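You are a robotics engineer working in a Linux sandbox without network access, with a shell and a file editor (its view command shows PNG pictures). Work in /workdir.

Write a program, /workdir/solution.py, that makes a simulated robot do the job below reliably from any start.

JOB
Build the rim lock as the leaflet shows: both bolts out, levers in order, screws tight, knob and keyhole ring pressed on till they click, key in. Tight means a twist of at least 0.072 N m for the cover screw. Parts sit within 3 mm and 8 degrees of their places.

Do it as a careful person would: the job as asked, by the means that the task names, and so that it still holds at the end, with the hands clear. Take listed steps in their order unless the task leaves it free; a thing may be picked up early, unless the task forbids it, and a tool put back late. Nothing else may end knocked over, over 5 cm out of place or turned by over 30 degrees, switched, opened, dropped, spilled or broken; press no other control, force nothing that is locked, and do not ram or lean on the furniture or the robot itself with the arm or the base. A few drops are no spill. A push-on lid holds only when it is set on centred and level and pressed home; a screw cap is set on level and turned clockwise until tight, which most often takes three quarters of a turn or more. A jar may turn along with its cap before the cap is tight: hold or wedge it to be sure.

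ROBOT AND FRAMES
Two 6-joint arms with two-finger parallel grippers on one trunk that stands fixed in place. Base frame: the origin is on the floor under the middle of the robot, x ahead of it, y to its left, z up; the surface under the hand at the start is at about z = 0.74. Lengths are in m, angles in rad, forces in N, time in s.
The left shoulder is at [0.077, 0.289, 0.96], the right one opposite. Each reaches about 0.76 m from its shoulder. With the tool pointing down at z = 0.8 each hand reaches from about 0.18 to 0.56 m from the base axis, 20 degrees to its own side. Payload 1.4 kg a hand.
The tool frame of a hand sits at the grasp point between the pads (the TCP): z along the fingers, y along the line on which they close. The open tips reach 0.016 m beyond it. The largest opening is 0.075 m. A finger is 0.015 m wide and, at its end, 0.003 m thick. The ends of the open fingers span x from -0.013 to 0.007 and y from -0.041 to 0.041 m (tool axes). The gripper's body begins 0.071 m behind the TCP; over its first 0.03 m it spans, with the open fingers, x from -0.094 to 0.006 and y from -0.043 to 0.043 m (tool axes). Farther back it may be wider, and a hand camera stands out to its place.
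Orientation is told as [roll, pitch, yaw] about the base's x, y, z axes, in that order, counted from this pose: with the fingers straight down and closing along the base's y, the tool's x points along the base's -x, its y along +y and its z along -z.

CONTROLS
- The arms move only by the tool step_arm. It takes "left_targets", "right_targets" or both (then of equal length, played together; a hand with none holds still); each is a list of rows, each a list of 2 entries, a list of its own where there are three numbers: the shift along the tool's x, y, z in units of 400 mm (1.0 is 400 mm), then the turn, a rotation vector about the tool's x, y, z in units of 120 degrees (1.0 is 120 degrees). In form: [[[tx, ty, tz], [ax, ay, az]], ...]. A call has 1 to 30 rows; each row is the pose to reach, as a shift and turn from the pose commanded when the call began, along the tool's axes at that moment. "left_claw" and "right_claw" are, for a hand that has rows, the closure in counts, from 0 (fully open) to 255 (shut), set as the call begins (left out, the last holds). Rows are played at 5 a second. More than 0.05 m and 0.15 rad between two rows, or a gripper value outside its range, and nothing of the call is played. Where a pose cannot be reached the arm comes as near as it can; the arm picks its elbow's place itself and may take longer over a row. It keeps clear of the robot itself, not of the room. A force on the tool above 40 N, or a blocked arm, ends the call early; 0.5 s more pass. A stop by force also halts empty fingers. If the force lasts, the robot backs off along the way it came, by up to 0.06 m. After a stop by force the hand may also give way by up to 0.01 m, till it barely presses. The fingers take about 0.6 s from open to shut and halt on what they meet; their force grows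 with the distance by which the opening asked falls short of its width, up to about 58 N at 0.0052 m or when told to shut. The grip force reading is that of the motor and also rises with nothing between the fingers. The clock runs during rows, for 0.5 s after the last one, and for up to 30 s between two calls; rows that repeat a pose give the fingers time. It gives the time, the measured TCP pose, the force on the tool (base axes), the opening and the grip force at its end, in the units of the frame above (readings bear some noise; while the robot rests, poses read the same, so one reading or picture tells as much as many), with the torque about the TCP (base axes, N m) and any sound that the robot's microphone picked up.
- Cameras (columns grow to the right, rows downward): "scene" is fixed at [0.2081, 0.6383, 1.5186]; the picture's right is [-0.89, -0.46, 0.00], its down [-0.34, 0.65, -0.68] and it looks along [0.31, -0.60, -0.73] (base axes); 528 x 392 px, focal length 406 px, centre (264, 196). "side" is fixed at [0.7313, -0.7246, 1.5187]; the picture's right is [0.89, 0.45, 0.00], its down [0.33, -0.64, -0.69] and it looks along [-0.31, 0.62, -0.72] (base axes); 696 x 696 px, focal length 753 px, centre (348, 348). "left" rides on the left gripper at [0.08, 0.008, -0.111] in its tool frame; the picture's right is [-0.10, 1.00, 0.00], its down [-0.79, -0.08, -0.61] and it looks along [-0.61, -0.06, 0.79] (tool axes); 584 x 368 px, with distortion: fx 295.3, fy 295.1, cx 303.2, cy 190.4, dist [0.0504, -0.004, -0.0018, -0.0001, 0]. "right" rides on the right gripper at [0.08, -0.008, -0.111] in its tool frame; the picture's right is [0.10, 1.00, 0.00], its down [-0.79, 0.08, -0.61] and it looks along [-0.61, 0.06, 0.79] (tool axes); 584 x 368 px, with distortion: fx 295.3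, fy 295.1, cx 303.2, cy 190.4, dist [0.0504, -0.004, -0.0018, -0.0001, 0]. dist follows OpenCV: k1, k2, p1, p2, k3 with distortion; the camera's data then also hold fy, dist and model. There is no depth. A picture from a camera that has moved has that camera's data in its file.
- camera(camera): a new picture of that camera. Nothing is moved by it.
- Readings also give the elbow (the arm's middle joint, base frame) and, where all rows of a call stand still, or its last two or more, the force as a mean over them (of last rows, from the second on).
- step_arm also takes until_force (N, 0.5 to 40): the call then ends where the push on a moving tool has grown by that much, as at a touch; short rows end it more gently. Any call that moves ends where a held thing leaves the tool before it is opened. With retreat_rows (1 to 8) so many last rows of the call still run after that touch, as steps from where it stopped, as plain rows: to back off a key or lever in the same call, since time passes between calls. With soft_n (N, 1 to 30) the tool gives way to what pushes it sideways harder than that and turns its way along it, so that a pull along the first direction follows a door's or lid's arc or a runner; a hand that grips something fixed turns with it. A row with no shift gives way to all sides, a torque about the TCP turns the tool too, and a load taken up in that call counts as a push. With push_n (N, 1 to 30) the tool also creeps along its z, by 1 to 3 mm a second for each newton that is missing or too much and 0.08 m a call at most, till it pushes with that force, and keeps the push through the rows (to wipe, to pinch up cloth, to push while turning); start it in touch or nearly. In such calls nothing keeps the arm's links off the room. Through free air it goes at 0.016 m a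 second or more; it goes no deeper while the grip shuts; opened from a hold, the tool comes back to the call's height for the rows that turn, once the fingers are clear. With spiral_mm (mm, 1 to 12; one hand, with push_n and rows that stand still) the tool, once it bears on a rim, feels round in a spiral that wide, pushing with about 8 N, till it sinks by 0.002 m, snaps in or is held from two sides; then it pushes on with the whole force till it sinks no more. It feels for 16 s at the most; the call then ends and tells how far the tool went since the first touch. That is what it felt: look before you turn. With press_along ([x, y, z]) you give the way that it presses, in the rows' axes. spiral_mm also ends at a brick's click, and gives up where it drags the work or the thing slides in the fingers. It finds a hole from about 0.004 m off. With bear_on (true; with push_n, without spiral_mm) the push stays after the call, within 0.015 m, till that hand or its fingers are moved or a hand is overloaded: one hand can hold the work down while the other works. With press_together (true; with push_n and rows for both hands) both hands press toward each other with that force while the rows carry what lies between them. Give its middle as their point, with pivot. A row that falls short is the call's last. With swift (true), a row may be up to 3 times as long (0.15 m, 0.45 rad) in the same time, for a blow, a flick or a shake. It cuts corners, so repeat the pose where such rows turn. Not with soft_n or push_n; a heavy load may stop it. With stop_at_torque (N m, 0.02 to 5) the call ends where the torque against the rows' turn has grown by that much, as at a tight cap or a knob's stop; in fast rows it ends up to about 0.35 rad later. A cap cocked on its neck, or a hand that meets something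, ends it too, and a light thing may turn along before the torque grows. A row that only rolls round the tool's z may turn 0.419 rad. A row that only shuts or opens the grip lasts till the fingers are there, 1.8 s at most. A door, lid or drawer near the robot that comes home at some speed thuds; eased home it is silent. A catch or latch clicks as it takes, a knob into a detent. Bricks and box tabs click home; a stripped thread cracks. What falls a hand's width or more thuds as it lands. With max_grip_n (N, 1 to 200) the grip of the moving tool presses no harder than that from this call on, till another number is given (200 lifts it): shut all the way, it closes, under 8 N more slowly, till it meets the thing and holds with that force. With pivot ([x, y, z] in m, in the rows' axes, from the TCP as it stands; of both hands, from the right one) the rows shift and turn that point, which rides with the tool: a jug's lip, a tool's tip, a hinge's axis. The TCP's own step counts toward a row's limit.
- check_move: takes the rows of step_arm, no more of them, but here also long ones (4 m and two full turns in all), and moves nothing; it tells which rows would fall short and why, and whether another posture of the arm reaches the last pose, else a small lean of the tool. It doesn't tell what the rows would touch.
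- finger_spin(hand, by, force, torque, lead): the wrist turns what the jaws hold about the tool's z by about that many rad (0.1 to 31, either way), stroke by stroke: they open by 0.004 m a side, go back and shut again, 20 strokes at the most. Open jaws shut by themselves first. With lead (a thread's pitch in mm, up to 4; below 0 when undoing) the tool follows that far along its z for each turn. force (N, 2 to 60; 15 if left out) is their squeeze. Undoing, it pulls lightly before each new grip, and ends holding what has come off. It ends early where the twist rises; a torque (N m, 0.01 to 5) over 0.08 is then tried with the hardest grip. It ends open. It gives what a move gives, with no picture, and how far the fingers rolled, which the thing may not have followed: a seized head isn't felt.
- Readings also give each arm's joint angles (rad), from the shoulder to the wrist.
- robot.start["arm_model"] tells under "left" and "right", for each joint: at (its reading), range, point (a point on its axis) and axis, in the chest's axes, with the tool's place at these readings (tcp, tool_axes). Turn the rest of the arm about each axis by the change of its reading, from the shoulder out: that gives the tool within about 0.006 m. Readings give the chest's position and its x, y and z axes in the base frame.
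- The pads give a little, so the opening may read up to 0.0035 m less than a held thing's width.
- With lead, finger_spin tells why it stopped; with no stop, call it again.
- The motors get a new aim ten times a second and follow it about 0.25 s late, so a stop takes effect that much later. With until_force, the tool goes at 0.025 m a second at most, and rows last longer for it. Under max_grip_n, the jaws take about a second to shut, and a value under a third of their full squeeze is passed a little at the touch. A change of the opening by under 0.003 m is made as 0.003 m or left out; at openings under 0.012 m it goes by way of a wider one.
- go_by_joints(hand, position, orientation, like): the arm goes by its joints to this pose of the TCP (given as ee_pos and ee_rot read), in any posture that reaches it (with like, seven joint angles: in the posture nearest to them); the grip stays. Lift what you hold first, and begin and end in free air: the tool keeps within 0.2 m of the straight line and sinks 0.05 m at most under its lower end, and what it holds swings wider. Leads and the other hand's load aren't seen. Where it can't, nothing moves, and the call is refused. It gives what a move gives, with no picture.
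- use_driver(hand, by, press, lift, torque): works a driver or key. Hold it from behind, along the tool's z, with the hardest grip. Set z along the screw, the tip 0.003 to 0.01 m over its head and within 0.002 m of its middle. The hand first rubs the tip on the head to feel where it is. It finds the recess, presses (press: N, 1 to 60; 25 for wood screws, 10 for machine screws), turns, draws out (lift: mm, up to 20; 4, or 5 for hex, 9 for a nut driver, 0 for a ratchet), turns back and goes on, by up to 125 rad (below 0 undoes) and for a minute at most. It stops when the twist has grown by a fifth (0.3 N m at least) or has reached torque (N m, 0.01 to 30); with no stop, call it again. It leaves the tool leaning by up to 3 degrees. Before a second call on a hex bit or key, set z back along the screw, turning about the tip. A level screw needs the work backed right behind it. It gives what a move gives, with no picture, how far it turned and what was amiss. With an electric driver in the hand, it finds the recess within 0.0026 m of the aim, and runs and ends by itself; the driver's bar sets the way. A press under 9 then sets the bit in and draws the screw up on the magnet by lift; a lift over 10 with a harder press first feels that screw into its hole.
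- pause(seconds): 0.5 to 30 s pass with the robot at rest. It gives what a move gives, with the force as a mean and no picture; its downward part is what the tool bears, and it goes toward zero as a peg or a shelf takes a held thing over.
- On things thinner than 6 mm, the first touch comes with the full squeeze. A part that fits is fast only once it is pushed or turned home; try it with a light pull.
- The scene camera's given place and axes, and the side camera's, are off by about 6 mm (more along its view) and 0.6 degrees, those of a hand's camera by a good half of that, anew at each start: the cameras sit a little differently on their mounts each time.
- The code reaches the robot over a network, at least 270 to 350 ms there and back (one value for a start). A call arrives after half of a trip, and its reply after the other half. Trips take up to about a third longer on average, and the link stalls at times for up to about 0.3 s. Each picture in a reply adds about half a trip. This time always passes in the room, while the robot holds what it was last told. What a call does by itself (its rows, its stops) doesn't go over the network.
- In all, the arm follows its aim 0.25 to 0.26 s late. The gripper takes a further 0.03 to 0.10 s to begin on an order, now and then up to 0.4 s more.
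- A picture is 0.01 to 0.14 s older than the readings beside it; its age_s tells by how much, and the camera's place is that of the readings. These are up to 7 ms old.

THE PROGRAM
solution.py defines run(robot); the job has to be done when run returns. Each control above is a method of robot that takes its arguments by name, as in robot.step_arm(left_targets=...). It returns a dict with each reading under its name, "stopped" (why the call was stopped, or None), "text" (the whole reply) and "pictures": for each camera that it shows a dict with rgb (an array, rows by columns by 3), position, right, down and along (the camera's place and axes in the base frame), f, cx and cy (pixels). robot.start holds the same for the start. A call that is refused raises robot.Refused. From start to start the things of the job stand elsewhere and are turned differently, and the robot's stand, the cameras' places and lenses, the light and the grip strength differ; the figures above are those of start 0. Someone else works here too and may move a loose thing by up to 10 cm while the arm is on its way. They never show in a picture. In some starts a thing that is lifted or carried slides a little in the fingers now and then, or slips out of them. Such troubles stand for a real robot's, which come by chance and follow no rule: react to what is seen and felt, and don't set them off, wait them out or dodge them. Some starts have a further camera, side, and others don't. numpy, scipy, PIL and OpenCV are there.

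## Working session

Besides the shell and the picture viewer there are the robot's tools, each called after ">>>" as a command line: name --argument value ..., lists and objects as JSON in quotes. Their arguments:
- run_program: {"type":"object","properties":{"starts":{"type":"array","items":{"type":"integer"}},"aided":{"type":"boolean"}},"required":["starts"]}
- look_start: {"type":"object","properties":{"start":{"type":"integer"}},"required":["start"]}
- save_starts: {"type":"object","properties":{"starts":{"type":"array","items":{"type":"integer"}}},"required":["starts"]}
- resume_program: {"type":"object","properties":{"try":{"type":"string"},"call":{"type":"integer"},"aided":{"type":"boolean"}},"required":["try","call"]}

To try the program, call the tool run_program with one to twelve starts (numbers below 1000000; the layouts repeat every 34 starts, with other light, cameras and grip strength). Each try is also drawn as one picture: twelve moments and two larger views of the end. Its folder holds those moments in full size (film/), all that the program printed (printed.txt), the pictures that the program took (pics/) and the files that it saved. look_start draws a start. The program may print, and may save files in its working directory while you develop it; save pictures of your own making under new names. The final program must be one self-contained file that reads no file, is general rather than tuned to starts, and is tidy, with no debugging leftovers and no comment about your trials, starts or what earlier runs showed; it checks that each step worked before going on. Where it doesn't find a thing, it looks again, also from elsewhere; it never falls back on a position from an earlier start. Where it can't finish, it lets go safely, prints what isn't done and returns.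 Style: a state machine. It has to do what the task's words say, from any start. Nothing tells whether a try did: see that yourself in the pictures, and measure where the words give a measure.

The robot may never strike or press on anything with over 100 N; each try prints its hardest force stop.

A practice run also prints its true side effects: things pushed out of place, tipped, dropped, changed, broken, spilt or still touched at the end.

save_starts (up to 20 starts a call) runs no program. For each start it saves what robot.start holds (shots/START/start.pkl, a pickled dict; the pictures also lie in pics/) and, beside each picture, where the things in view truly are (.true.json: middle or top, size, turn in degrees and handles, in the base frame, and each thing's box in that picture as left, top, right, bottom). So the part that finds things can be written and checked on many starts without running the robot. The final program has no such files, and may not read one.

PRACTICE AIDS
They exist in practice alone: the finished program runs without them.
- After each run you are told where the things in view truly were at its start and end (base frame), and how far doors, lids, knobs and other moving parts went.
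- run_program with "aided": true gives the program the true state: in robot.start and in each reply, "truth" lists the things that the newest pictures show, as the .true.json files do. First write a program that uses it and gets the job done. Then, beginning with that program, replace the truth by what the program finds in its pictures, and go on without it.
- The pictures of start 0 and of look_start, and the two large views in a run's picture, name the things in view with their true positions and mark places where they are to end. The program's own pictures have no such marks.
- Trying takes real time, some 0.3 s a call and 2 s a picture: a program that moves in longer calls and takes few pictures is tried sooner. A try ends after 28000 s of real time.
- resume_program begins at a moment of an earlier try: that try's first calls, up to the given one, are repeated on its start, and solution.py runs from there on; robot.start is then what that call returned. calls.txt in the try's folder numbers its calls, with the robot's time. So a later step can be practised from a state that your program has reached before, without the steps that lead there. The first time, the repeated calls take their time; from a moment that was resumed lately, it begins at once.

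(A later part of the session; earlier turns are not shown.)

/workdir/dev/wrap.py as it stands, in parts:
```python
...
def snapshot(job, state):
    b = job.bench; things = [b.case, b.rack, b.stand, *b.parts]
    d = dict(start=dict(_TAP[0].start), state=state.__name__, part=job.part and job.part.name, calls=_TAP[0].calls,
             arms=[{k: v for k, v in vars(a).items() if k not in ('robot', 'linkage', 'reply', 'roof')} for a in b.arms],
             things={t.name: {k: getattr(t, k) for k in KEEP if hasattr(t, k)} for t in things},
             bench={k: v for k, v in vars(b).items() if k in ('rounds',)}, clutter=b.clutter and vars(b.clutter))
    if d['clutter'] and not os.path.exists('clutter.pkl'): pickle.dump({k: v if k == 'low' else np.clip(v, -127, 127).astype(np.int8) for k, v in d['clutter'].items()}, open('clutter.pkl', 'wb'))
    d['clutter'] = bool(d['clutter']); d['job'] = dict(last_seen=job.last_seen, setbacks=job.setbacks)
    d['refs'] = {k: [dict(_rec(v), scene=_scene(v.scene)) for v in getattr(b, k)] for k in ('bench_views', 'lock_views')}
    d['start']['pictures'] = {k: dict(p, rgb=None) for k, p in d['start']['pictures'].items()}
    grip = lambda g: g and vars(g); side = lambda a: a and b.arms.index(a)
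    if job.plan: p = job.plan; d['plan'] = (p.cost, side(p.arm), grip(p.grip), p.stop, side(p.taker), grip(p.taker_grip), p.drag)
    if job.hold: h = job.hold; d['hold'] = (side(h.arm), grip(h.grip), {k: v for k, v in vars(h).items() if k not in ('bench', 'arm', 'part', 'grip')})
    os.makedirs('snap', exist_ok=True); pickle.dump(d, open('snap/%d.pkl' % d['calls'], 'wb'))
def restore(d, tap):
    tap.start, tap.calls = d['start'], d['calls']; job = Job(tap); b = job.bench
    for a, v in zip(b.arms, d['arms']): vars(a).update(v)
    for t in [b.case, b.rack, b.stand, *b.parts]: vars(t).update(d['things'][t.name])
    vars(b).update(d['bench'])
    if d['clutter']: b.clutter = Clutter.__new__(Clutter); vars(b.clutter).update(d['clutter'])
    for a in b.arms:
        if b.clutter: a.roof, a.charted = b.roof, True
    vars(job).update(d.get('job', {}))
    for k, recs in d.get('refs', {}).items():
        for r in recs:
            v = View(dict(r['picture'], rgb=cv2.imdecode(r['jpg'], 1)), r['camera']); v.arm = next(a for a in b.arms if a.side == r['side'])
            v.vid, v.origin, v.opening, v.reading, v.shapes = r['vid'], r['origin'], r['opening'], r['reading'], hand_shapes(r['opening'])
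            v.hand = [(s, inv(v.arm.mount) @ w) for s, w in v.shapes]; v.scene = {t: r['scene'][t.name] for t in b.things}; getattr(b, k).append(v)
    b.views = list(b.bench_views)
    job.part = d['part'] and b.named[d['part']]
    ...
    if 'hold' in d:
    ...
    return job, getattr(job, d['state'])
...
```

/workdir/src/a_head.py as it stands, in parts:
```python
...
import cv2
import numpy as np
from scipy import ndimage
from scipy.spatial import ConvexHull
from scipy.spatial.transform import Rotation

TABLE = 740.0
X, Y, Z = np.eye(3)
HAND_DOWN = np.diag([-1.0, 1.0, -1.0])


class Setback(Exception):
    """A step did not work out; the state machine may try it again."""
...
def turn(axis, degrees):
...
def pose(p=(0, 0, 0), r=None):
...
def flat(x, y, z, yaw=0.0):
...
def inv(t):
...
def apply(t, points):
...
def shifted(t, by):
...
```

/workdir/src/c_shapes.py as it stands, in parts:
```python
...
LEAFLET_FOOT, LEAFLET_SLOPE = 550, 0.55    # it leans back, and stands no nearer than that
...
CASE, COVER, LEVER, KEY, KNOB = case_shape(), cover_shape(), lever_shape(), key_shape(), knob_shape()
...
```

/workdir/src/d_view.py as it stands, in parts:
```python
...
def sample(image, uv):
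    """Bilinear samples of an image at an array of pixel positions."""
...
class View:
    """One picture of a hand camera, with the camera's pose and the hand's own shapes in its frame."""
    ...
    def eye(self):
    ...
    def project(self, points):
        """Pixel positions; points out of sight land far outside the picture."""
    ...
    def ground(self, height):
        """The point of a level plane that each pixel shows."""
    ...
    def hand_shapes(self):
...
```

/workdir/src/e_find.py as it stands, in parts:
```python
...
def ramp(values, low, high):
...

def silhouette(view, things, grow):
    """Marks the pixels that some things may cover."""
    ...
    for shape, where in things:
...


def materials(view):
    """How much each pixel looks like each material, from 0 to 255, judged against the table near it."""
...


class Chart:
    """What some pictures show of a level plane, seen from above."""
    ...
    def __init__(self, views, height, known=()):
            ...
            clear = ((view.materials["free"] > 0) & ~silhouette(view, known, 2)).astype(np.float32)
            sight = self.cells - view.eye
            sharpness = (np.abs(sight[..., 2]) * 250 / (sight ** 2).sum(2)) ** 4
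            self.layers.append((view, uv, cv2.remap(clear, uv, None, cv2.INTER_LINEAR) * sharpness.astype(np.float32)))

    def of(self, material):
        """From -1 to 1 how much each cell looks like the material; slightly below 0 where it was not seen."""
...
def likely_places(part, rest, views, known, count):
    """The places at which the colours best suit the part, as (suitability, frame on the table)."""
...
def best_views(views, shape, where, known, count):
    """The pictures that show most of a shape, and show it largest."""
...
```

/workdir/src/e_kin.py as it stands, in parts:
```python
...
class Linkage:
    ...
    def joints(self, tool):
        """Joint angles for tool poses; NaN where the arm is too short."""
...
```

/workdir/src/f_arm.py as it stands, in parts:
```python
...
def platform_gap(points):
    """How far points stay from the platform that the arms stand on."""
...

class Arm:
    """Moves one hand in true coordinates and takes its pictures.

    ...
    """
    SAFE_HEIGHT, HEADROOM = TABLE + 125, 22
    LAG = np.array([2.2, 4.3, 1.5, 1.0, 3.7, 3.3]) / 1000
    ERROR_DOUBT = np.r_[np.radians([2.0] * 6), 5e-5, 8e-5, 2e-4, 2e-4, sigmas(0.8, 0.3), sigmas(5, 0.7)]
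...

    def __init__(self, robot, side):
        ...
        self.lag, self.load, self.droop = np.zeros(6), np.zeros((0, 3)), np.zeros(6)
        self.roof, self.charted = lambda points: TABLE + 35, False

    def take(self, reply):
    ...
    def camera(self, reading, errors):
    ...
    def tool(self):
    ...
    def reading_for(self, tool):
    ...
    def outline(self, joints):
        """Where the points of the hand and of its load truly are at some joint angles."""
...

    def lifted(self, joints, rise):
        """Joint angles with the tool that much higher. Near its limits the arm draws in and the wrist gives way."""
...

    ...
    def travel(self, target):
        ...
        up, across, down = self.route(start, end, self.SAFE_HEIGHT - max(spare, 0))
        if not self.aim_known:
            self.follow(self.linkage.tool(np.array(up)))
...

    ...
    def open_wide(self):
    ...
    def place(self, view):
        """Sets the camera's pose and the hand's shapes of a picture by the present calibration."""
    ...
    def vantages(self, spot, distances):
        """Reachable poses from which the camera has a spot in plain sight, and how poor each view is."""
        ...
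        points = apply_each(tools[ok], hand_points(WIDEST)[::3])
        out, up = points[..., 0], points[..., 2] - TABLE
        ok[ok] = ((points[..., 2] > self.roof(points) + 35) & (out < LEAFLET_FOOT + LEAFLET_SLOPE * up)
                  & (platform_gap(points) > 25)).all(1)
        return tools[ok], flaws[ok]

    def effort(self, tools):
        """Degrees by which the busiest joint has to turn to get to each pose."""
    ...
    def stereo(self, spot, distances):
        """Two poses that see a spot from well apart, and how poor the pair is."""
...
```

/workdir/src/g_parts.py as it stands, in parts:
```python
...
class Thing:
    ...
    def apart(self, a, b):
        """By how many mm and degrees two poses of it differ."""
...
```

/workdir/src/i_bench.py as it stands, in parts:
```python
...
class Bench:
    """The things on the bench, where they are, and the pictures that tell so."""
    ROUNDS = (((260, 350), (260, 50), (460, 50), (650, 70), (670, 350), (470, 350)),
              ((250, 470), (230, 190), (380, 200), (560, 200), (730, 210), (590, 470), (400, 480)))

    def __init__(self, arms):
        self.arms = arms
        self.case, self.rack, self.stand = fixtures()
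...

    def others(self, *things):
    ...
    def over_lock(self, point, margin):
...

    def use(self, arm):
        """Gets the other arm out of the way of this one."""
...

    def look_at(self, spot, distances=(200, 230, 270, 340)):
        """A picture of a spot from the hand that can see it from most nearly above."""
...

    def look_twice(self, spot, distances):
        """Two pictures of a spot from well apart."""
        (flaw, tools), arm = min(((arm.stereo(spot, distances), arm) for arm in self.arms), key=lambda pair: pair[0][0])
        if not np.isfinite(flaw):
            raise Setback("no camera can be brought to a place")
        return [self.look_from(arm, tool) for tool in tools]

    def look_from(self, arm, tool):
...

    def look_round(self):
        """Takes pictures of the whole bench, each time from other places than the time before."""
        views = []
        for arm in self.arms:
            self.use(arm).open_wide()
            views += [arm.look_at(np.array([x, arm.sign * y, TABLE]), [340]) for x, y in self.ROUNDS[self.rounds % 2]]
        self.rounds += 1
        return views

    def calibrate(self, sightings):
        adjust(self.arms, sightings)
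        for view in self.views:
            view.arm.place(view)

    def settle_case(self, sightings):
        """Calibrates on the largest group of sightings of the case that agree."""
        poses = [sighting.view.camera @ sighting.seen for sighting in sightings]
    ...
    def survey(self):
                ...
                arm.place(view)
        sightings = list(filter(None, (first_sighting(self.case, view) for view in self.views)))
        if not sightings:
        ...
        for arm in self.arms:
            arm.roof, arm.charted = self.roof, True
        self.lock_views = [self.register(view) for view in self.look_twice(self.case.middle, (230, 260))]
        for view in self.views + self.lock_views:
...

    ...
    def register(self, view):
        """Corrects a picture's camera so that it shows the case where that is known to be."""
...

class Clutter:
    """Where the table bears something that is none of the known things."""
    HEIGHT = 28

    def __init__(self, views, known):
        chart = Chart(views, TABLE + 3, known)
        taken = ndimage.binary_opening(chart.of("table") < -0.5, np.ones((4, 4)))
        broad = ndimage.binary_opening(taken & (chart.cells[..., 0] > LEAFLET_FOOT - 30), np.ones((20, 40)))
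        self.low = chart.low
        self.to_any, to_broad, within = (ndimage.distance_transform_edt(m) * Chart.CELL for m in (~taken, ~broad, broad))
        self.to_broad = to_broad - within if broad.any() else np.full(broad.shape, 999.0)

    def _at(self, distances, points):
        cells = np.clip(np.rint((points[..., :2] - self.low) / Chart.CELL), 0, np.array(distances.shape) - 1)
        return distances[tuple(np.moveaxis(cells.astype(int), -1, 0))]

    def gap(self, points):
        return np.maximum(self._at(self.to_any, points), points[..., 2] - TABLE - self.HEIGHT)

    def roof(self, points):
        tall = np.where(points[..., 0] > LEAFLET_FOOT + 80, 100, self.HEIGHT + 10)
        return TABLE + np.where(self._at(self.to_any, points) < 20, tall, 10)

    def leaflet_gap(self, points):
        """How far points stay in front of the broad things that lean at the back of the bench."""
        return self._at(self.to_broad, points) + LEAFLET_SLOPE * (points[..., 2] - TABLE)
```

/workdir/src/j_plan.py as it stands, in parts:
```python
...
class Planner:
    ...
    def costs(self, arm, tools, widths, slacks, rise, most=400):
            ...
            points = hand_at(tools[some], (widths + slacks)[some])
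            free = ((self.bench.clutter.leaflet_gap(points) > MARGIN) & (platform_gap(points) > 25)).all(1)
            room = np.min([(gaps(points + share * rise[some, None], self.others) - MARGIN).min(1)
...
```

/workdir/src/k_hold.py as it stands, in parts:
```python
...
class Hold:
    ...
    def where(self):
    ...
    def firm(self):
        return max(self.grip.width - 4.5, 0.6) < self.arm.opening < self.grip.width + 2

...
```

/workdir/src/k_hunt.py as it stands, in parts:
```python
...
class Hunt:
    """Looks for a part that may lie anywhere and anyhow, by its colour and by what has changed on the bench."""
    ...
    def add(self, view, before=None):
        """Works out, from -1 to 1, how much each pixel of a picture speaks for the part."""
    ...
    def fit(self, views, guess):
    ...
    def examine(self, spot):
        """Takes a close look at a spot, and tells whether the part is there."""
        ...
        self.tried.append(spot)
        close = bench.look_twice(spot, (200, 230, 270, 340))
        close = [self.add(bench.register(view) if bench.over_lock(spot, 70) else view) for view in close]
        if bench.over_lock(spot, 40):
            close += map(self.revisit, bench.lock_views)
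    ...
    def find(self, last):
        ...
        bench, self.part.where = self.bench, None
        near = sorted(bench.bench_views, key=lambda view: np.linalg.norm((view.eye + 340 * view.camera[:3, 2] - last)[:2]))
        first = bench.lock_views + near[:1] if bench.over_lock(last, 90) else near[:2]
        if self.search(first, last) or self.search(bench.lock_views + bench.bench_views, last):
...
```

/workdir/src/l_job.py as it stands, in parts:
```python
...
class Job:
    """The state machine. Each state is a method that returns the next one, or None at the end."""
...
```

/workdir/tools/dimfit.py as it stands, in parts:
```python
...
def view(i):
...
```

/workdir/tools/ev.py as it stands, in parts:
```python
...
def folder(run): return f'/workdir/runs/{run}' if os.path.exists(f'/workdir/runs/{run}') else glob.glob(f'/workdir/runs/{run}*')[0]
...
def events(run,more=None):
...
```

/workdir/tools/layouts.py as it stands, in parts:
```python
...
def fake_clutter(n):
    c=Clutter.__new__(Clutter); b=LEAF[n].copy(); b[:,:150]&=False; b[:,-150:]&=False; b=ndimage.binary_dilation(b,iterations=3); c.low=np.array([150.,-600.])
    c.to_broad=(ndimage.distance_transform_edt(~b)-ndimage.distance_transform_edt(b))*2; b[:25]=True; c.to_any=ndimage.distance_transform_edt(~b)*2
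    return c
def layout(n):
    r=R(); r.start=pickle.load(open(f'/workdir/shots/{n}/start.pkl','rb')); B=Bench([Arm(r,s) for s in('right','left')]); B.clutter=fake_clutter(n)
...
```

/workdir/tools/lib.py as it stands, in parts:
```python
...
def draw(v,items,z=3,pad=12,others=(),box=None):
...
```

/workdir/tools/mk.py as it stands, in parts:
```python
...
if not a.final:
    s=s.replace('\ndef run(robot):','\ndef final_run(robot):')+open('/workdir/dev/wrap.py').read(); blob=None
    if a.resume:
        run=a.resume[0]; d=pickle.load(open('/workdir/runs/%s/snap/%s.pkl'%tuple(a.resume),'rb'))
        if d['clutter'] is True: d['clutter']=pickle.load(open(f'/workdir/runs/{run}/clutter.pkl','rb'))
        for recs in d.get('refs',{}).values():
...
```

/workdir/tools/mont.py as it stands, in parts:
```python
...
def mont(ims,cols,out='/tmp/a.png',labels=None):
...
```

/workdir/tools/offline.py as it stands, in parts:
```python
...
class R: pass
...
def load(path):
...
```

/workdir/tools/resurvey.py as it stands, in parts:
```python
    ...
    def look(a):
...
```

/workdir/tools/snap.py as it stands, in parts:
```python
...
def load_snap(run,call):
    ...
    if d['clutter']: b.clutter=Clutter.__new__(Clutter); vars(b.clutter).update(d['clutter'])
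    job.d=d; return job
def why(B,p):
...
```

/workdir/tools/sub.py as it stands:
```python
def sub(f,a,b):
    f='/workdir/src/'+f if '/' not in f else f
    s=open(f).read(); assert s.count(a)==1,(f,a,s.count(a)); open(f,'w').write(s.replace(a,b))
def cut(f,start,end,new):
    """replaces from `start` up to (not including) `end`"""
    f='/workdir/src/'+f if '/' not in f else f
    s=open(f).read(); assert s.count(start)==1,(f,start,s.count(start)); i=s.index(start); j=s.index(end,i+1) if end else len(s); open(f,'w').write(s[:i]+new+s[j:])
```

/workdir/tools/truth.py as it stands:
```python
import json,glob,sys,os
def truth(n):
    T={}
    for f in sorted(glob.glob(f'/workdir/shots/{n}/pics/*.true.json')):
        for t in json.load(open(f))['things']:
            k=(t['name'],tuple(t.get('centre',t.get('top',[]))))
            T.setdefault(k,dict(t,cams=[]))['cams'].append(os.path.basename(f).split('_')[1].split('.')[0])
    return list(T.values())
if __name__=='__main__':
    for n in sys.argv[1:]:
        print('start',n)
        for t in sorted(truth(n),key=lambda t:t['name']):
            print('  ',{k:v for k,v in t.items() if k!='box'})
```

View /tmp/a.png

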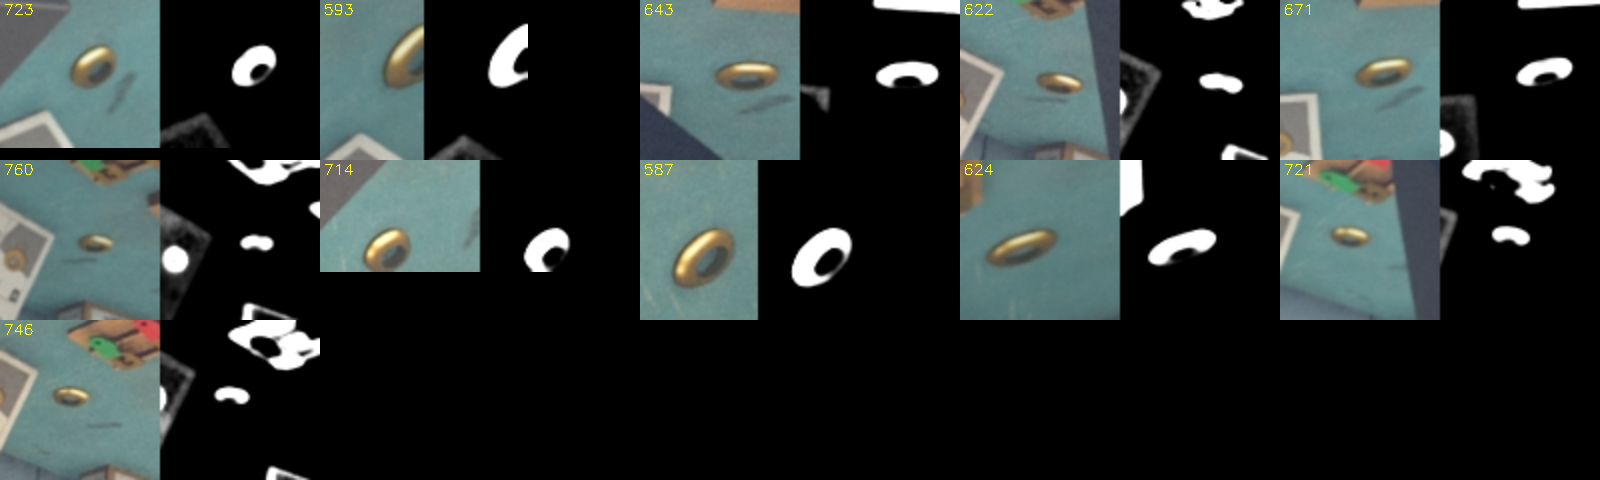

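```bash
cd /workdir && export OMP_NUM_THREADS=1; python3 - <<'E'
import sys; sys.path.insert(0,'tools')
from sub import *
# coverage
cut('i_bench.py',"    ROUNDS = ","\n    def __init__(self, arms):",'''    HALF = np.array(list(itertools.product(range(210, 830, 15), range(-15, 530, 15), [TABLE])))
''')
cut('i_bench.py',"    def look_round(self):","    def calibrate(self",'''    def look_round(self):
        """Takes pictures till every spot of the bench has been in plain sight, each time from other places."""
        rng, views = np.random.default_rng(self.rounds), []
        self.rounds += 1
        for arm in self.arms:
            self.use(arm).open_wide()
            spots = self.HALF * (1, arm.sign, 1)
            tools = np.concatenate([rng.permutation(arm.vantages(spot, [340])[0])[:10] for spot in rng.choice(spots, 120)])
            clarities, wanted = clarity(arm.look(), tools @ arm.mount, spots), np.ones(len(spots))
            while (gains := np.minimum(clarities, wanted) @ wanted).max() > 1.5:
                best = np.argmax(gains * (gains > 1.5) / (150 + arm.effort(tools)))
                views.append(self.look_from(arm, tools[best]))
                wanted = np.maximum(wanted - clarities[best], 0)
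        return views

''')
sub('e_find.py','''def materials(view):''','''def clarity(view, cameras, spots):
    """From 0 to 1, how well each spot on the table would show if a picture were taken from each of some poses."""
    free = np.pad(~silhouette(view, view.hand_shapes(), 14)[14:-14, 14:-14], 14).astype(np.float32)
    seen = np.array([sample(free, view.project(apply(view.camera @ inv(camera), spots))) for camera in cameras])
    return seen * ramp(sharpness(spots - cameras[:, None, :3, 3]), 0.3, 0.6)


def materials(view):''')
sub('e_find.py','''def silhouette(view''','''def sharpness(sights):
    """How large the table looks along some lines of sight; 1 from 250 mm straight above."""
    return np.abs(sights[..., 2]) * 250 / (sights ** 2).sum(-1)


def silhouette(view''')
sub('e_find.py','''            sight = self.cells - view.eye
            sharpness = (np.abs(sight[..., 2]) * 250 / (sight ** 2).sum(2)) ** 4
            self.layers.append((view, uv, cv2.remap(clear, uv, None, cv2.INTER_LINEAR) * sharpness.astype(np.float32)))
''','''            weight = cv2.remap(clear, uv, None, cv2.INTER_LINEAR) * sharpness(self.cells - view.eye) ** 4
            self.layers.append((view, uv, weight.astype(np.float32)))
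''')
# leaflet
cut('i_bench.py',"class Clutter:",None,'''class Clutter:
    """Where the table bears something that is none of the known things."""
    HEIGHT, LAYER = 28, 12

    def __init__(self, views, known):
        chart = Chart(views, TABLE + 3, known)
        x, y = np.moveaxis(chart.cells[..., :2], -1, 0)
        taken = ndimage.binary_opening(chart.of("table") < -0.5, np.ones((4, 4)))
        leaflet = ndimage.binary_opening(taken & (x > LEAFLET_FOOT) & (np.abs(y) < 500), np.ones((12, 50)))
        foot = ndimage.minimum_filter1d(np.where(leaflet, x, np.inf).min(0), 25)
        heights = np.where(leaflet, np.minimum((x - foot) / LEAFLET_SLOPE, LEAFLET_TOP), -1)
        heights[-1] = LEAFLET_TOP
        self.low = chart.low
        self.distances = np.array([ndimage.distance_transform_edt(~solid) * Chart.CELL for solid in (
            taken, *[heights >= level for level in range(0, LEAFLET_TOP + 1, self.LAYER)])], np.float32)

    def _at(self, layers, points):
        cells = np.clip(np.rint((points[..., :2] - self.low) / Chart.CELL), 0, np.array(self.distances.shape[1:]) - 1)
        return self.distances[(layers, *np.moveaxis(cells.astype(int), -1, 0))]

    def gap(self, points):
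        return np.maximum(self._at(0, points), points[..., 2] - TABLE - self.HEIGHT)

    def roof(self, points):
        tall = np.where(points[..., 0] > LEAFLET_FOOT + 80, 100, self.HEIGHT + 10)
        return TABLE + np.where(self._at(0, points) < 20, tall, 10)

    def leaflet_gap(self, points):
        """How far points stay from the leaflet that leans at the back of the bench."""
        up = points[..., 2] - TABLE
        return np.maximum(self._at(1 + up.clip(0, LEAFLET_TOP).astype(int) // self.LAYER, points), up - LEAFLET_TOP)
''')
E
python3 tools/truth.py 0 | cut -c1-200 | head -30; grep -n "LEAFLET" src/*.py | cut -c1-160
```

```text
start 0
   {'name': 'bevelled brass bolt', 'centre': [0.292, -0.218, 0.748], 'size': [0.145, 0.02, 0.016], 'yaw': -72.0, 'tilt': 0, 'foot_top_z': [0.74, 0.756], 'cams': ['left', 'right', 'scene', 'side']}
   {'name': 'black lock cover', 'centre': [0.51, -0.391, 0.761], 'size': [0.15, 0.112, 0.014], 'yaw': -26.0, 'tilt': 0, 'foot_top_z': [0.754, 0.769], 'cams': ['left', 'right', 'scene', 'side']}
   {'name': 'blue lock lever', 'centre': [0.44, 0.043, 0.755], 'size': [0.073, 0.028, 0.003], 'yaw': -92.0, 'tilt': 0, 'foot_top_z': [0.754, 0.757], 'cams': ['left', 'right', 'scene', 'side']}
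   {'name': 'brass deadbolt', 'centre': [0.624, -0.116, 0.749], 'size': [0.116, 0.024, 0.019], 'yaw': -144.0, 'tilt': 0, 'foot_top_z': [0.74, 0.759], 'cams': ['left', 'right', 'scene', 'side']}
   {'name': 'brass follower', 'centre': [0.33, -0.427, 0.749], 'size': [0.018, 0.04, 0.018], 'yaw': -38.0, 'tilt': 0, 'foot_top_z': [0.74, 0.758], 'cams': ['left', 'right', 'scene', 'side']}
   {'name': 'brass knob rose', 'centre': [0.629, 0.359, 0.744], 'size': [0.046, 0.046, 0.008], 'yaw': -6.0, 'tilt': 0, 'foot_top_z': [0.74, 0.748], 'cams': ['left', 'right', 'scene', 'side']}
   {'name': 'cover screw', 'centre': [0.283, 0.326, 0.744], 'size': [0.009, 0.009, 0.018], 'yaw': 142.0, 'tilt': 79, 'foot_top_z': [0.737, 0.75], 'cams': ['left', 'right', 'scene', 'side']}
   {'name': 'cover screw', 'centre': [0.345, -0.135, 0.743], 'size': [0.009, 0.009, 0.018], 'yaw': 165.0, 'tilt': 80, 'foot_top_z': [0.736, 0.751], 'cams': ['left', 'right', 'scene', 'side']}
   {'name': 'green lock lever', 'centre': [0.555, 0.039, 0.755], 'size': [0.073, 0.028, 0.003], 'yaw': -92.0, 'tilt': 0, 'foot_top_z': [0.754, 0.757], 'cams': ['left', 'right', 'scene', 'side']}
   {'name': 'latch spring', 'centre': [0.378, -0.342, 0.746], 'size': [0.027, 0.012, 0.012], 'yaw': 1.0, 'tilt': 0, 'foot_top_z': [0.74, 0.752], 'cams': ['left', 'right', 'scene', 'side']}
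   {'name': 'long bit key', 'centre': [0.508, 0.262, 0.743], 'size': [0.032, 0.014, 0.085], 'yaw': -180.0, 'tilt': 97, 'foot_top_z': [0.731, 0.755], 'cams': ['left', 'right', 'scene', 'side']}
   {'name': 'red lock lever', 'centre': [0.497, 0.041, 0.755], 'size': [0.073, 0.028, 0.003], 'yaw': -92.0, 'tilt': 0, 'foot_top_z': [0.754, 0.757], 'cams': ['left', 'right', 'scene', 'side']}
   {'name': 'square spindle', 'centre': [0.667, 0.173, 0.771], 'size': [0.008, 0.008, 0.054], 'yaw': -72.0, 'tilt': 0, 'foot_top_z': [0.744, 0.798], 'cams': ['left', 'right', 'scene', 'side']}
   {'name': 'white china knob', 'centre': [0.519, 0.356, 0.764], 'size': [0.049, 0.049, 0.048], 'yaw': -110.0, 'tilt': 0, 'foot_top_z': [0.74, 0.788], 'cams': ['left', 'right', 'scene', 'side']}
   {'name': 'white lock lever', 'centre': [0.382, 0.046, 0.755], 'size': [0.073, 0.028, 0.003], 'yaw': -92.0, 'tilt': 0, 'foot_top_z': [0.754, 0.757], 'cams': ['left', 'right', 'scene', 'side']}
   {'name': 'yellow lock lever', 'centre': [0.324, 0.048, 0.755], 'size': [0.073, 0.028, 0.003], 'yaw': -92.0, 'tilt': 0, 'foot_top_z': [0.754, 0.757], 'cams': ['left', 'right', 'scene', 'side']}
src/c_shapes.py:9:LEAFLET_FOOT, LEAFLET_SLOPE = 550, 0.55    # it leans back, and stands no nearer than that
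src/f_arm.py:327:        ok[ok] = ((points[..., 2] > self.roof(points) + 35) & (out < LEAFLET_FOOT + LEAFLET_SLOPE * up)
src/i_bench.py:168:        leaflet = ndimage.binary_opening(taken & (x > LEAFLET_FOOT) & (np.abs(y) < 500), np.ones((12, 50)))
src/i_bench.py:170:        heights = np.where(leaflet, np.minimum((x - foot) / LEAFLET_SLOPE, LEAFLET_TOP), -1)
src/i_bench.py:171:        heights[-1] = LEAFLET_TOP
src/i_bench.py:174:            taken, *[heights >= level for level in range(0, LEAFLET_TOP + 1, self.LAYER)])], np.float32)
src/i_bench.py:184:        tall = np.where(points[..., 0] > LEAFLET_FOOT + 80, 100, self.HEIGHT + 10)
src/i_bench.py:190:        return np.maximum(self._at(1 + up.clip(0, LEAFLET_TOP).astype(int) // self.LAYER, points), up - LEAFLET_TOP)
```

```bash
cd /workdir && export OMP_NUM_THREADS=1; python3 - <<'E'
import sys; sys.path.insert(0,'tools')
from sub import *
sub('c_shapes.py',"LEAFLET_FOOT, LEAFLET_SLOPE = 550, 0.55    # it leans back, and stands no nearer than that","LEAFLET_FOOT, LEAFLET_SLOPE, LEAFLET_TOP = 560, 0.55, 270    # it leans back, and stands no nearer than that")
sub('f_arm.py',"        self.roof, self.charted = lambda points: TABLE + 35, False\n","        self.ground = Uncharted()\n")
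sub('f_arm.py',"class Arm:\n",'''class Uncharted:
    """What is taken for granted about the bench until it has been surveyed."""
    HEADROOM = 90

    def roof(self, points):
        return TABLE + 35

    def leaflet_gap(self, points):
        return LEAFLET_FOOT + LEAFLET_SLOPE * (points[..., 2] - TABLE) - points[..., 0]


class Arm:
''')
sub('f_arm.py',"    SAFE_HEIGHT, HEADROOM = TABLE + 125, 22\n","    SAFE_HEIGHT = TABLE + 125\n")
cut('f_arm.py',"    def lifted(self","        if not self.aim_known:",'''    def lifted(self, joints, rise, back):
        """Joint angles with the tool that much higher and nearer. At its limits the arm draws in and the wrist gives way."""
        inward = -turn(Z, np.degrees(joints[0])) @ X
        options = self.linkage.joints(np.array([shifted(self.linkage.tool(joints), Z * rise + inward * (back + by))
                                                for by in np.linspace(0, rise, 8)]))
        bent = np.nan_to_num(options[:, 2], nan=-np.pi) > min(joints[2], self.linkage.STRETCHED + 0.06) - 1e-6
        chosen = options[bent.argmax()] if bent.any() else joints
        return np.clip(chosen, self.linkage.limits[:, 0] + 0.02, self.linkage.limits[:, 1] - 0.02)

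    def route(self, start, end, level):
        """Joint angles for the way up, across and down. The hand and its load cross above a level, clear of the leaflet."""
        def climb(joints, back=0.0):
            rise = max(0.0, level - self.outline(joints)[:, 2].min())
            return [self.lifted(joints, by, back) for by in np.linspace(0, rise, int(rise / 20) + 2)]

        def leaflet_gap(way):
            return min(self.ground.leaflet_gap(self.outline(joints)).min() for joints in way)

        up, down = climb(start), climb(end)
        sweep = np.linspace(up[-1], down[-1], int(np.abs(down[-1] - up[-1]).max() / 0.09) + 2)
        for back in range(0, 200, 30):
            across = [climb(joints, back)[-1] for joints in sweep]
            if leaflet_gap(across) > min(20, leaflet_gap([up[-1], down[-1]]) - 4):
                break
        return up, across, down[::-1]

    def travel(self, target):
        """Goes to a pose in free air, no higher than it takes to clear what lies beneath the way."""
        start, end = self.linkage.joints(self.reading), self.linkage.joints(self.reading_for(target))
        points = np.vstack([self.outline(joints) for joints in self.route(start, end, self.SAFE_HEIGHT)[1]])
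        spare = (points[:, 2] - self.ground.roof(points)).min() - self.ground.HEADROOM
        up, across, down = self.route(start, end, self.SAFE_HEIGHT - max(spare, 0))
''')
sub('f_arm.py','''        out, up = points[..., 0], points[..., 2] - TABLE
        ok[ok] = ((points[..., 2] > self.roof(points) + 35) & (out < LEAFLET_FOOT + LEAFLET_SLOPE * up)
                  & (platform_gap(points) > 25)).all(1)
''','''        ok[ok] = ((points[..., 2] > self.ground.roof(points) + 35) & (self.ground.leaflet_gap(points) > 15)
                  & (platform_gap(points) > 25)).all(1)
''')
sub('i_bench.py',"            arm.roof, arm.charted = self.roof, True\n","            arm.ground = self\n")
sub('i_bench.py',"    def use(self, arm):","    def leaflet_gap(self, points):\n        return self.clutter.leaflet_gap(points)\n\n    def use(self, arm):")
sub('i_bench.py',"    HALF = ","    HEADROOM = 22\n    HALF = ")
sub('j_plan.py',"self.bench.clutter.leaflet_gap","self.bench.leaflet_gap")
sub('dev/wrap.py',"'reply', 'roof')","'reply', 'ground')")
sub('dev/wrap.py',"a.roof, a.charted = b.roof, True","a.ground = b")
# old clutter files
open('tools/oldclutter.py','w').write('''import numpy as np
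from scipy import ndimage
def upgrade(c):
    if 'distances' in c: return c
    taken=c['to_any']<=0; x=c['low'][0]+2.0*np.arange(taken.shape[0])[:,None]+0*taken; y=c['low'][1]+2.0*np.arange(taken.shape[1])[None]+0*taken
    leaflet=ndimage.binary_opening(taken&(x>560)&(np.abs(y)<500),np.ones((12,50))); foot=ndimage.minimum_filter1d(np.where(leaflet,x,np.inf).min(0),25)
    h=np.where(leaflet,np.minimum((x-foot)/.55,270),-1); h[-1]=270
    return dict(low=c['low'],distances=np.array([np.clip(ndimage.distance_transform_edt(~s)*2,0,40) for s in (taken,*[h>=l for l in range(0,271,12)])],np.int8))
''')
sub('tools/mk.py',"d['clutter']=pickle.load(open(f'/workdir/runs/{run}/clutter.pkl','rb'))","d['clutter']=__import__('oldclutter').upgrade(pickle.load(open(f'/workdir/runs/{run}/clutter.pkl','rb')))")
sub('tools/snap.py',"d['clutter']=pickle.load(open(f'/workdir/runs/{run}/clutter.pkl','rb'))","d['clutter']=__import__('oldclutter').upgrade(pickle.load(open(f'/workdir/runs/{run}/clutter.pkl','rb')))")
sub('tools/snap.py',"    job.d=d; return job","    for a in b.arms:\n        if b.clutter: a.ground=b\n    job.d=d; return job")
sub('dev/wrap.py',"np.clip(v, -127, 127)","np.clip(v, 0, 40)")
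cut('tools/layouts.py',"    c.to_broad=","def layout(n)","    b[:25]=True; vars(c).update(__import__('oldclutter').upgrade(dict(low=c.low,to_any=1-b*1)))\n    return c\n")
E
cat > /tmp/v.py <<'E'
import sys; sys.path.insert(0,'/workdir/tools')
from snap import *
r=R(); r.start=pickle.load(open('/workdir/shots/0/start.pkl','rb')); B=Job(r).bench
def look(a):
    v=View(r.start['pictures'][a.side]); v.arm,v.reading,v.shapes=a,a.reading,hand_shapes(75); a.place(v); return v
E=[]
def travel(a,t): E.append(a.effort(t)); a.reading=t
for a in B.arms: a.look=lambda a=a:look(a); a.travel=lambda t,a=a:travel(a,t)
ims=[]
for k in range(3):
    t=time.time(); E.clear(); V=B.look_round(); print(len(V),time.time()-t,np.round(E))
    G=np.dstack([*np.meshgrid(np.arange(830,180,-2.),np.arange(560,-560,-2.),indexing='ij')]); G=np.dstack([G,np.full(G.shape[:2],TABLE)]).reshape(-1,3)
    C=sum(clarity(v,v.camera[None],G)[0] for v in V).reshape(325,-1); im=cv2.applyColorMap((C.clip(0,3)*85).astype(np.uint8),cv2.COLORMAP_JET)[:,:,::-1].copy()
    for v in V: cv2.circle(im,(int((560-v.eye[1])/2),int((830-v.eye[0])/2)),3,(255,255,255),-1)
    ims.append(im)
mont(ims,2)
E
python3 /tmp/v.py
```

```text
31 1.4007799625396729 [ 61.   6.  58.  17.  42.  70.  72.  15.  26.  52.  50.   8.  39.  40. 119.  37.  26.  42.  36.  20.  39.  33.  47.  71.  53.  40.  24.  49.  51.  52.  18.  89.  87.]
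29 1.372774600982666 [110.  48.  42.  48.  36.  19.  33.  28.  66. 113.  31.  30.  36.  30. 161.  97.  46.  12.  48.  39.  30.  69.  53.  35.  54.  35.  85.  81. 219.  22.  42.]
30 1.2336311340332031 [ 99.  32.  30.  68.  34.  60.  90.  15.  36.  44.  44.  34.  46.  19.  49. 149.  75.  36.  32.  21.  31.  32.  32.  35.  21.  62.  55.  47.  42.  21.  68.  75.]
```

View /tmp/a.png

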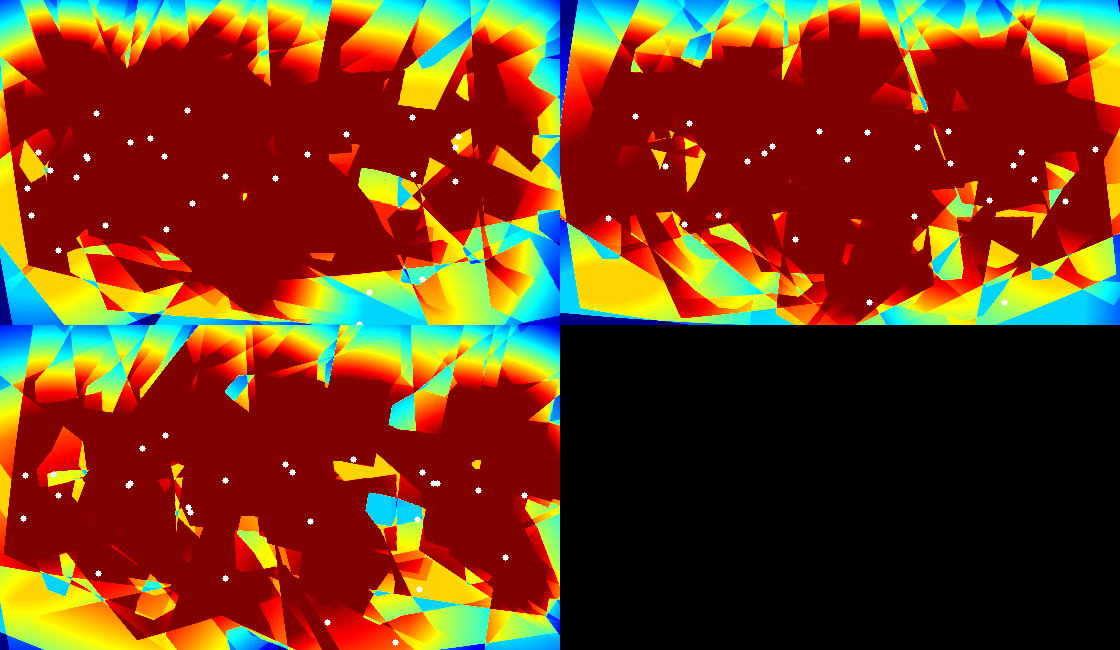

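```bash
cd /workdir && export OMP_NUM_THREADS=1; python3 - <<'E'
import sys; sys.path.insert(0,'tools')
from sub import *
cut('i_bench.py',"    def look_round(self):","    def calibrate(self",'''    def look_round(self):
        """Takes pictures till every spot of the bench has been in plain sight, each time from other places."""
        rng, views, wanted = np.random.default_rng(self.rounds), [], np.ones(len(self.SPOTS))
        self.rounds += 1
        for arm in self.arms:
            self.use(arm).open_wide()
            own = arm.sign * self.SPOTS[:, 1] > 0
            tools = np.concatenate([rng.permutation(arm.vantages(spot, [340])[0])[:12] for spot in rng.choice(self.SPOTS[own], 200)])
            clarities, chosen = clarity(arm.look(), tools @ arm.mount, self.SPOTS), []
            while (gains := np.minimum(clarities, wanted) @ (own * wanted ** 2)).max() > 1.5:
                chosen.append(gains.argmax())
                wanted = np.maximum(wanted - clarities[chosen[-1]], 0)
            while chosen:
                views.append(self.look_from(arm, tools[chosen.pop(arm.effort(tools[chosen]).argmin())]))
        return views

''')
sub('i_bench.py',"    HALF = np.array(list(itertools.product(range(210, 830, 15), range(-15, 530, 15), [TABLE])))","    SPOTS = np.array(list(itertools.product(range(210, 820, 20), range(-530, 540, 20), [TABLE])))")
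sub('e_find.py',"0.3, 0.6)\n\n\ndef materials","0.28, 0.55)\n\n\ndef materials")
E
python3 /tmp/v.py
```

```text
16 2.855813980102539 [ 61.  59.  31.  13.  19. 170.  22.  18.  23.  97.  53.  55.  49.  19. 181.  20.  19.  12.]
19 3.159383535385132 [ 81.  25.  61.  33.  66.  63.  20.  19. 201.  11.  30. 117.  51.  28.  30.  24.  21.  78. 116.  24.  26.]
18 2.8978166580200195 [120.  50.  49.  26.  21.  23. 152.  42.  13.  36. 101.  65.  25.  18.  33. 134.  58.  16.  18.  32.]
```

View /tmp/a.png

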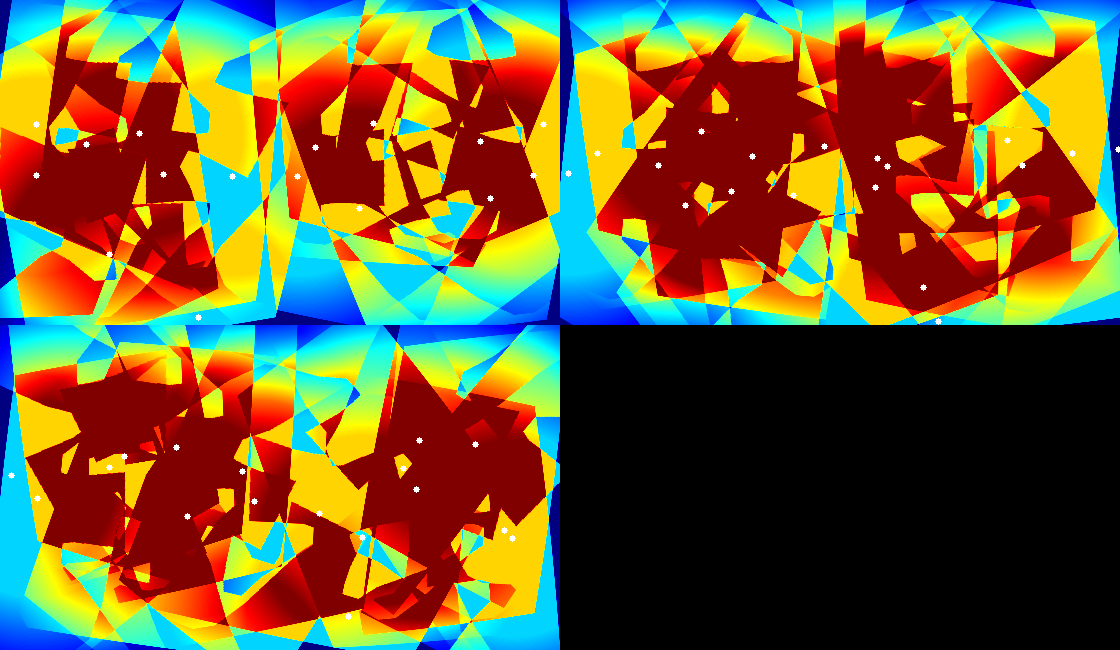

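```bash
cd /workdir && export OMP_NUM_THREADS=1; python3 - <<'E'
import sys; sys.path.insert(0,'tools')
from sub import *
sub('i_bench.py','''        sightings = list(filter(None, (first_sighting''','''        self.views += [self.look_at(place[:3, 3], [380]) for _, place in likely_places(self.case, pose(), self.views, [], 1)]
        sightings = list(filter(None, (first_sighting''')
sub('i_bench.py','''        (flaw, tools), arm = min(((arm.stereo(spot, distances), arm) for arm in self.arms), key=lambda pair: pair[0][0])
        if not np.isfinite(flaw):
            raise Setback("no camera can be brought to a place")
''','''        (_, tools), arm = min(((arm.stereo(spot, distances), arm) for arm in self.arms), key=lambda pair: pair[0][0])
''')
sub('i_bench.py','"""Two pictures of a spot from well apart."""','"""Two pictures of a spot from well apart, or none if it is out of reach."""')
sub('i_bench.py',"distances=(200, 230, 270, 340)):","distances=CLOSE):")
sub('i_bench.py',"def look_twice(self, spot, distances):","def look_twice(self, spot, distances=CLOSE):")
sub('i_bench.py',"    HEADROOM = 22\n","    HEADROOM, CLOSE = 22, (200, 230, 270, 340, 420)\n")
sub('k_hunt.py','''        close = bench.look_twice(spot, (200, 230, 270, 340))
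        close = [self.add(bench.register(view) if bench.over_lock(spot, 70) else view) for view in close]
''','''        close = [self.add(bench.register(view) if bench.over_lock(spot, 70) else view) for view in bench.look_twice(spot)]
        if not close:
            return False
''')
sub('k_hunt.py','''        near = sorted(bench.bench_views, key=lambda view: np.linalg.norm((view.eye + 340 * view.camera[:3, 2] - last)[:2]))
''','''        near = best_views(bench.bench_views, COVER, flat(*last[:2], TABLE), [], 2)
''')
sub('k_hunt.py',"else near[:2]","else near")
sub('k_hold.py',"max(self.grip.width - 4.5, 0.6) <","max(0.85 * self.grip.width - 3, 0.6) <")
E
cat > tools/hunt.py <<'E'
"""hunt.py RUN [k]: replays the k-th examine of a run offline"""
from ev import *
from snap import load_snap
def hunts(run):
    more=[]; events(run,more); out=[]; adds=[]
    for e,V in more:
        if e[0]=='add': adds.append((e,V))
        else: out.append((e,[a for a in adds if a[0][2] in e[2]])); 
    if not out or adds[-1][0][6]>out[-1][0][6]:
        import re; l=[x for x in open(folder(run)+'/log.txt') if 'EXAMINE' in x][-1]; spot=np.array(list(map(float,l.split('[')[1].split(']')[0].split()))); c=int(l.split()[0])
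        f=int([x for x in open(folder(run)+'/log.txt') if '== find' in x][-1].split()[0]); mine=[a for a in adds if a[0][6]>f]
        out.append((('examine',mine[0][0][1],[a[0][2] for a in mine],spot,None,[],mine[-1][0][6]),mine))
    return out
def setup(run,e,adds):
    snaps=[int(os.path.basename(f)[:-4]) for f in glob.glob(folder(run)+'/snap/*.pkl')]; job=load_snap(os.path.basename(folder(run)),max(s for s in snaps if s<adds[0][0][6])); B=job.bench
    for t in B.things: t.where=adds[-1][0][5][t.name]
    H=Hunt(B,B.named[e[1]]); H.fresh=[]; lock=[r['vid'] for r in job.d['refs']['lock_views']]; H.lock=[]
    for (_,name,vid,bid,scene,wh,call),V in adds:
        before=bid and V[bid]
        if before: before.scene={t:scene[t.name] for t in B.things}
        v=H.add(V[vid],before or None)
        if before: H.revisited[before]=v
        else: H.fresh.append(v)
        if bid in lock: H.lock.append(v)
    B.lock_views=[b for b in H.revisited if b.vid in lock]
    H.add=lambda v,b=None:v; B.register=lambda v:v; B.look_twice=lambda *a:H.fresh[-2:]
    H.fits=[]; fit=H.fit; H.fit=lambda *a:H.fits.append(fit(*a)) or H.fits[-1]
    conv=H.convincing; H.convincing=lambda s,a:print('  score %.2f agreement %.2f'%(s,a)) or conv(s,a)
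    return B,H
def pictures(B,H,spot,size=300):
    ims=[]; p=H.part; W=p.where if p.where is not None else max(H.fits,key=lambda f:f[0])[1]
    for v in H.fresh[-2:]:
        u=v.project(spot); h=max(30,p.shape.radius*1.5*295/np.linalg.norm(v.eye-spot)); box=[u-h,u+h]
        ims.append(draw(v,[(p.shape,W)],size,0,B.others(p),box)); a=np.clip(u-h,0,[570,355]).astype(int); b=(u+h).astype(int)
        ims.append(cv2.resize(v.materials['sought'][a[1]:b[1],a[0]:b[0]],ims[-1].shape[1::-1]))
    return ims
if __name__=='__main__':
    ims=[]; labels=[]
    for arg in sys.argv[1:]:
        run,*ks=arg.split(':'); HH=hunts(run)
        for k in map(int,ks) if ks else range(len(HH)):
            e,adds=HH[k]; B,H=setup(run,e,adds); t=time.time(); r=H.examine(e[3])
            print(run,k,e[1],r,'%.1f s'%(time.time()-t),' '.join('%.2f'%s for s,_ in H.fits),r and (H.part.middle,H.part.tumbled,H.part.where[2,:3]))
            ims+=pictures(B,H,e[3],380); labels+=['%s:%d %s'%(run,k,e[1]),'','','']
    mont(ims,4,labels=labels)
E
timeout 500 python3 tools/hunt.py 035_start28 035_start18 035_start30 035_start23
```

```text
Traceback (most recent call last):
  File "/workdir/tools/hunt.py", line 40, in <module>
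    run,*ks=arg.split(':'); HH=hunts(run)
                               ~~~~~^^^^^
  File "/workdir/tools/hunt.py", line 10, in hunts
    import re; l=[x for x in open(folder(run)+'/log.txt') if 'EXAMINE' in x][-1]; spot=np.array(list(map(float,l.split('[')[1].split(']')[0].split()))); c=int(l.split()[0])
                                                                                                                                                           ~~~^^^^^^^^^^^^^^
ValueError: invalid literal for int() with base 10: "say('"
```

View /tmp/a.png

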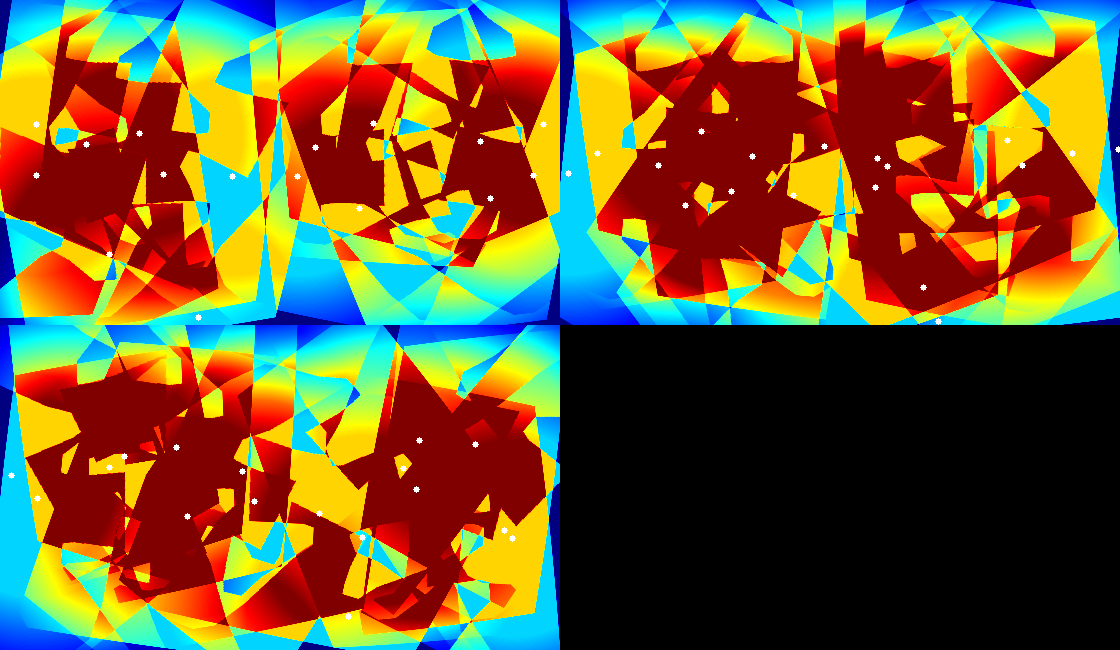

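```bash
cd /workdir && export OMP_NUM_THREADS=1; sed -i "s/if 'EXAMINE' in x\]/if 'EXAMINE [' in x]/" tools/hunt.py; rm /tmp/a.png; timeout 500 python3 tools/hunt.py 035_start28 035_start18 035_start30 035_start23
```

```text
  score 0.52 agreement 0.60
035_start28 0 deadbolt True 5.0 s 0.51 0.52 0.31 0.52 0.37 0.31 0.20 0.18 0.23 (array([479.49, -33.44, 780.04]), np.True_, array([-0.49,  0.59, -0.64]))
  score 0.74 agreement 0.58
035_start18 0 deadbolt True 6.1 s 0.74 0.74 0.74 0.74 0.74 0.74 0.47 0.28 0.32 0.74 (array([ 497.06, -182.27,  761.58]), np.True_, array([-0.01,  0.  ,  1.  ]))
  score 0.59 agreement 0.92
035_start30 0 deadbolt True 3.1 s 0.53 0.55 0.55 0.59 0.55 0.55 0.55 0.37 0.30 (array([ 354.32, -132.7 ,  746.84]), np.True_, array([ 0.15,  0.09, -0.98]))
  score 0.68 agreement 0.98
035_start23 0 rose True 2.1 s 0.68 0.68 0.63 0.62 0.68 (array([713.37, 336.58, 743.8 ]), np.False_, array([0., 0., 1.]))
```

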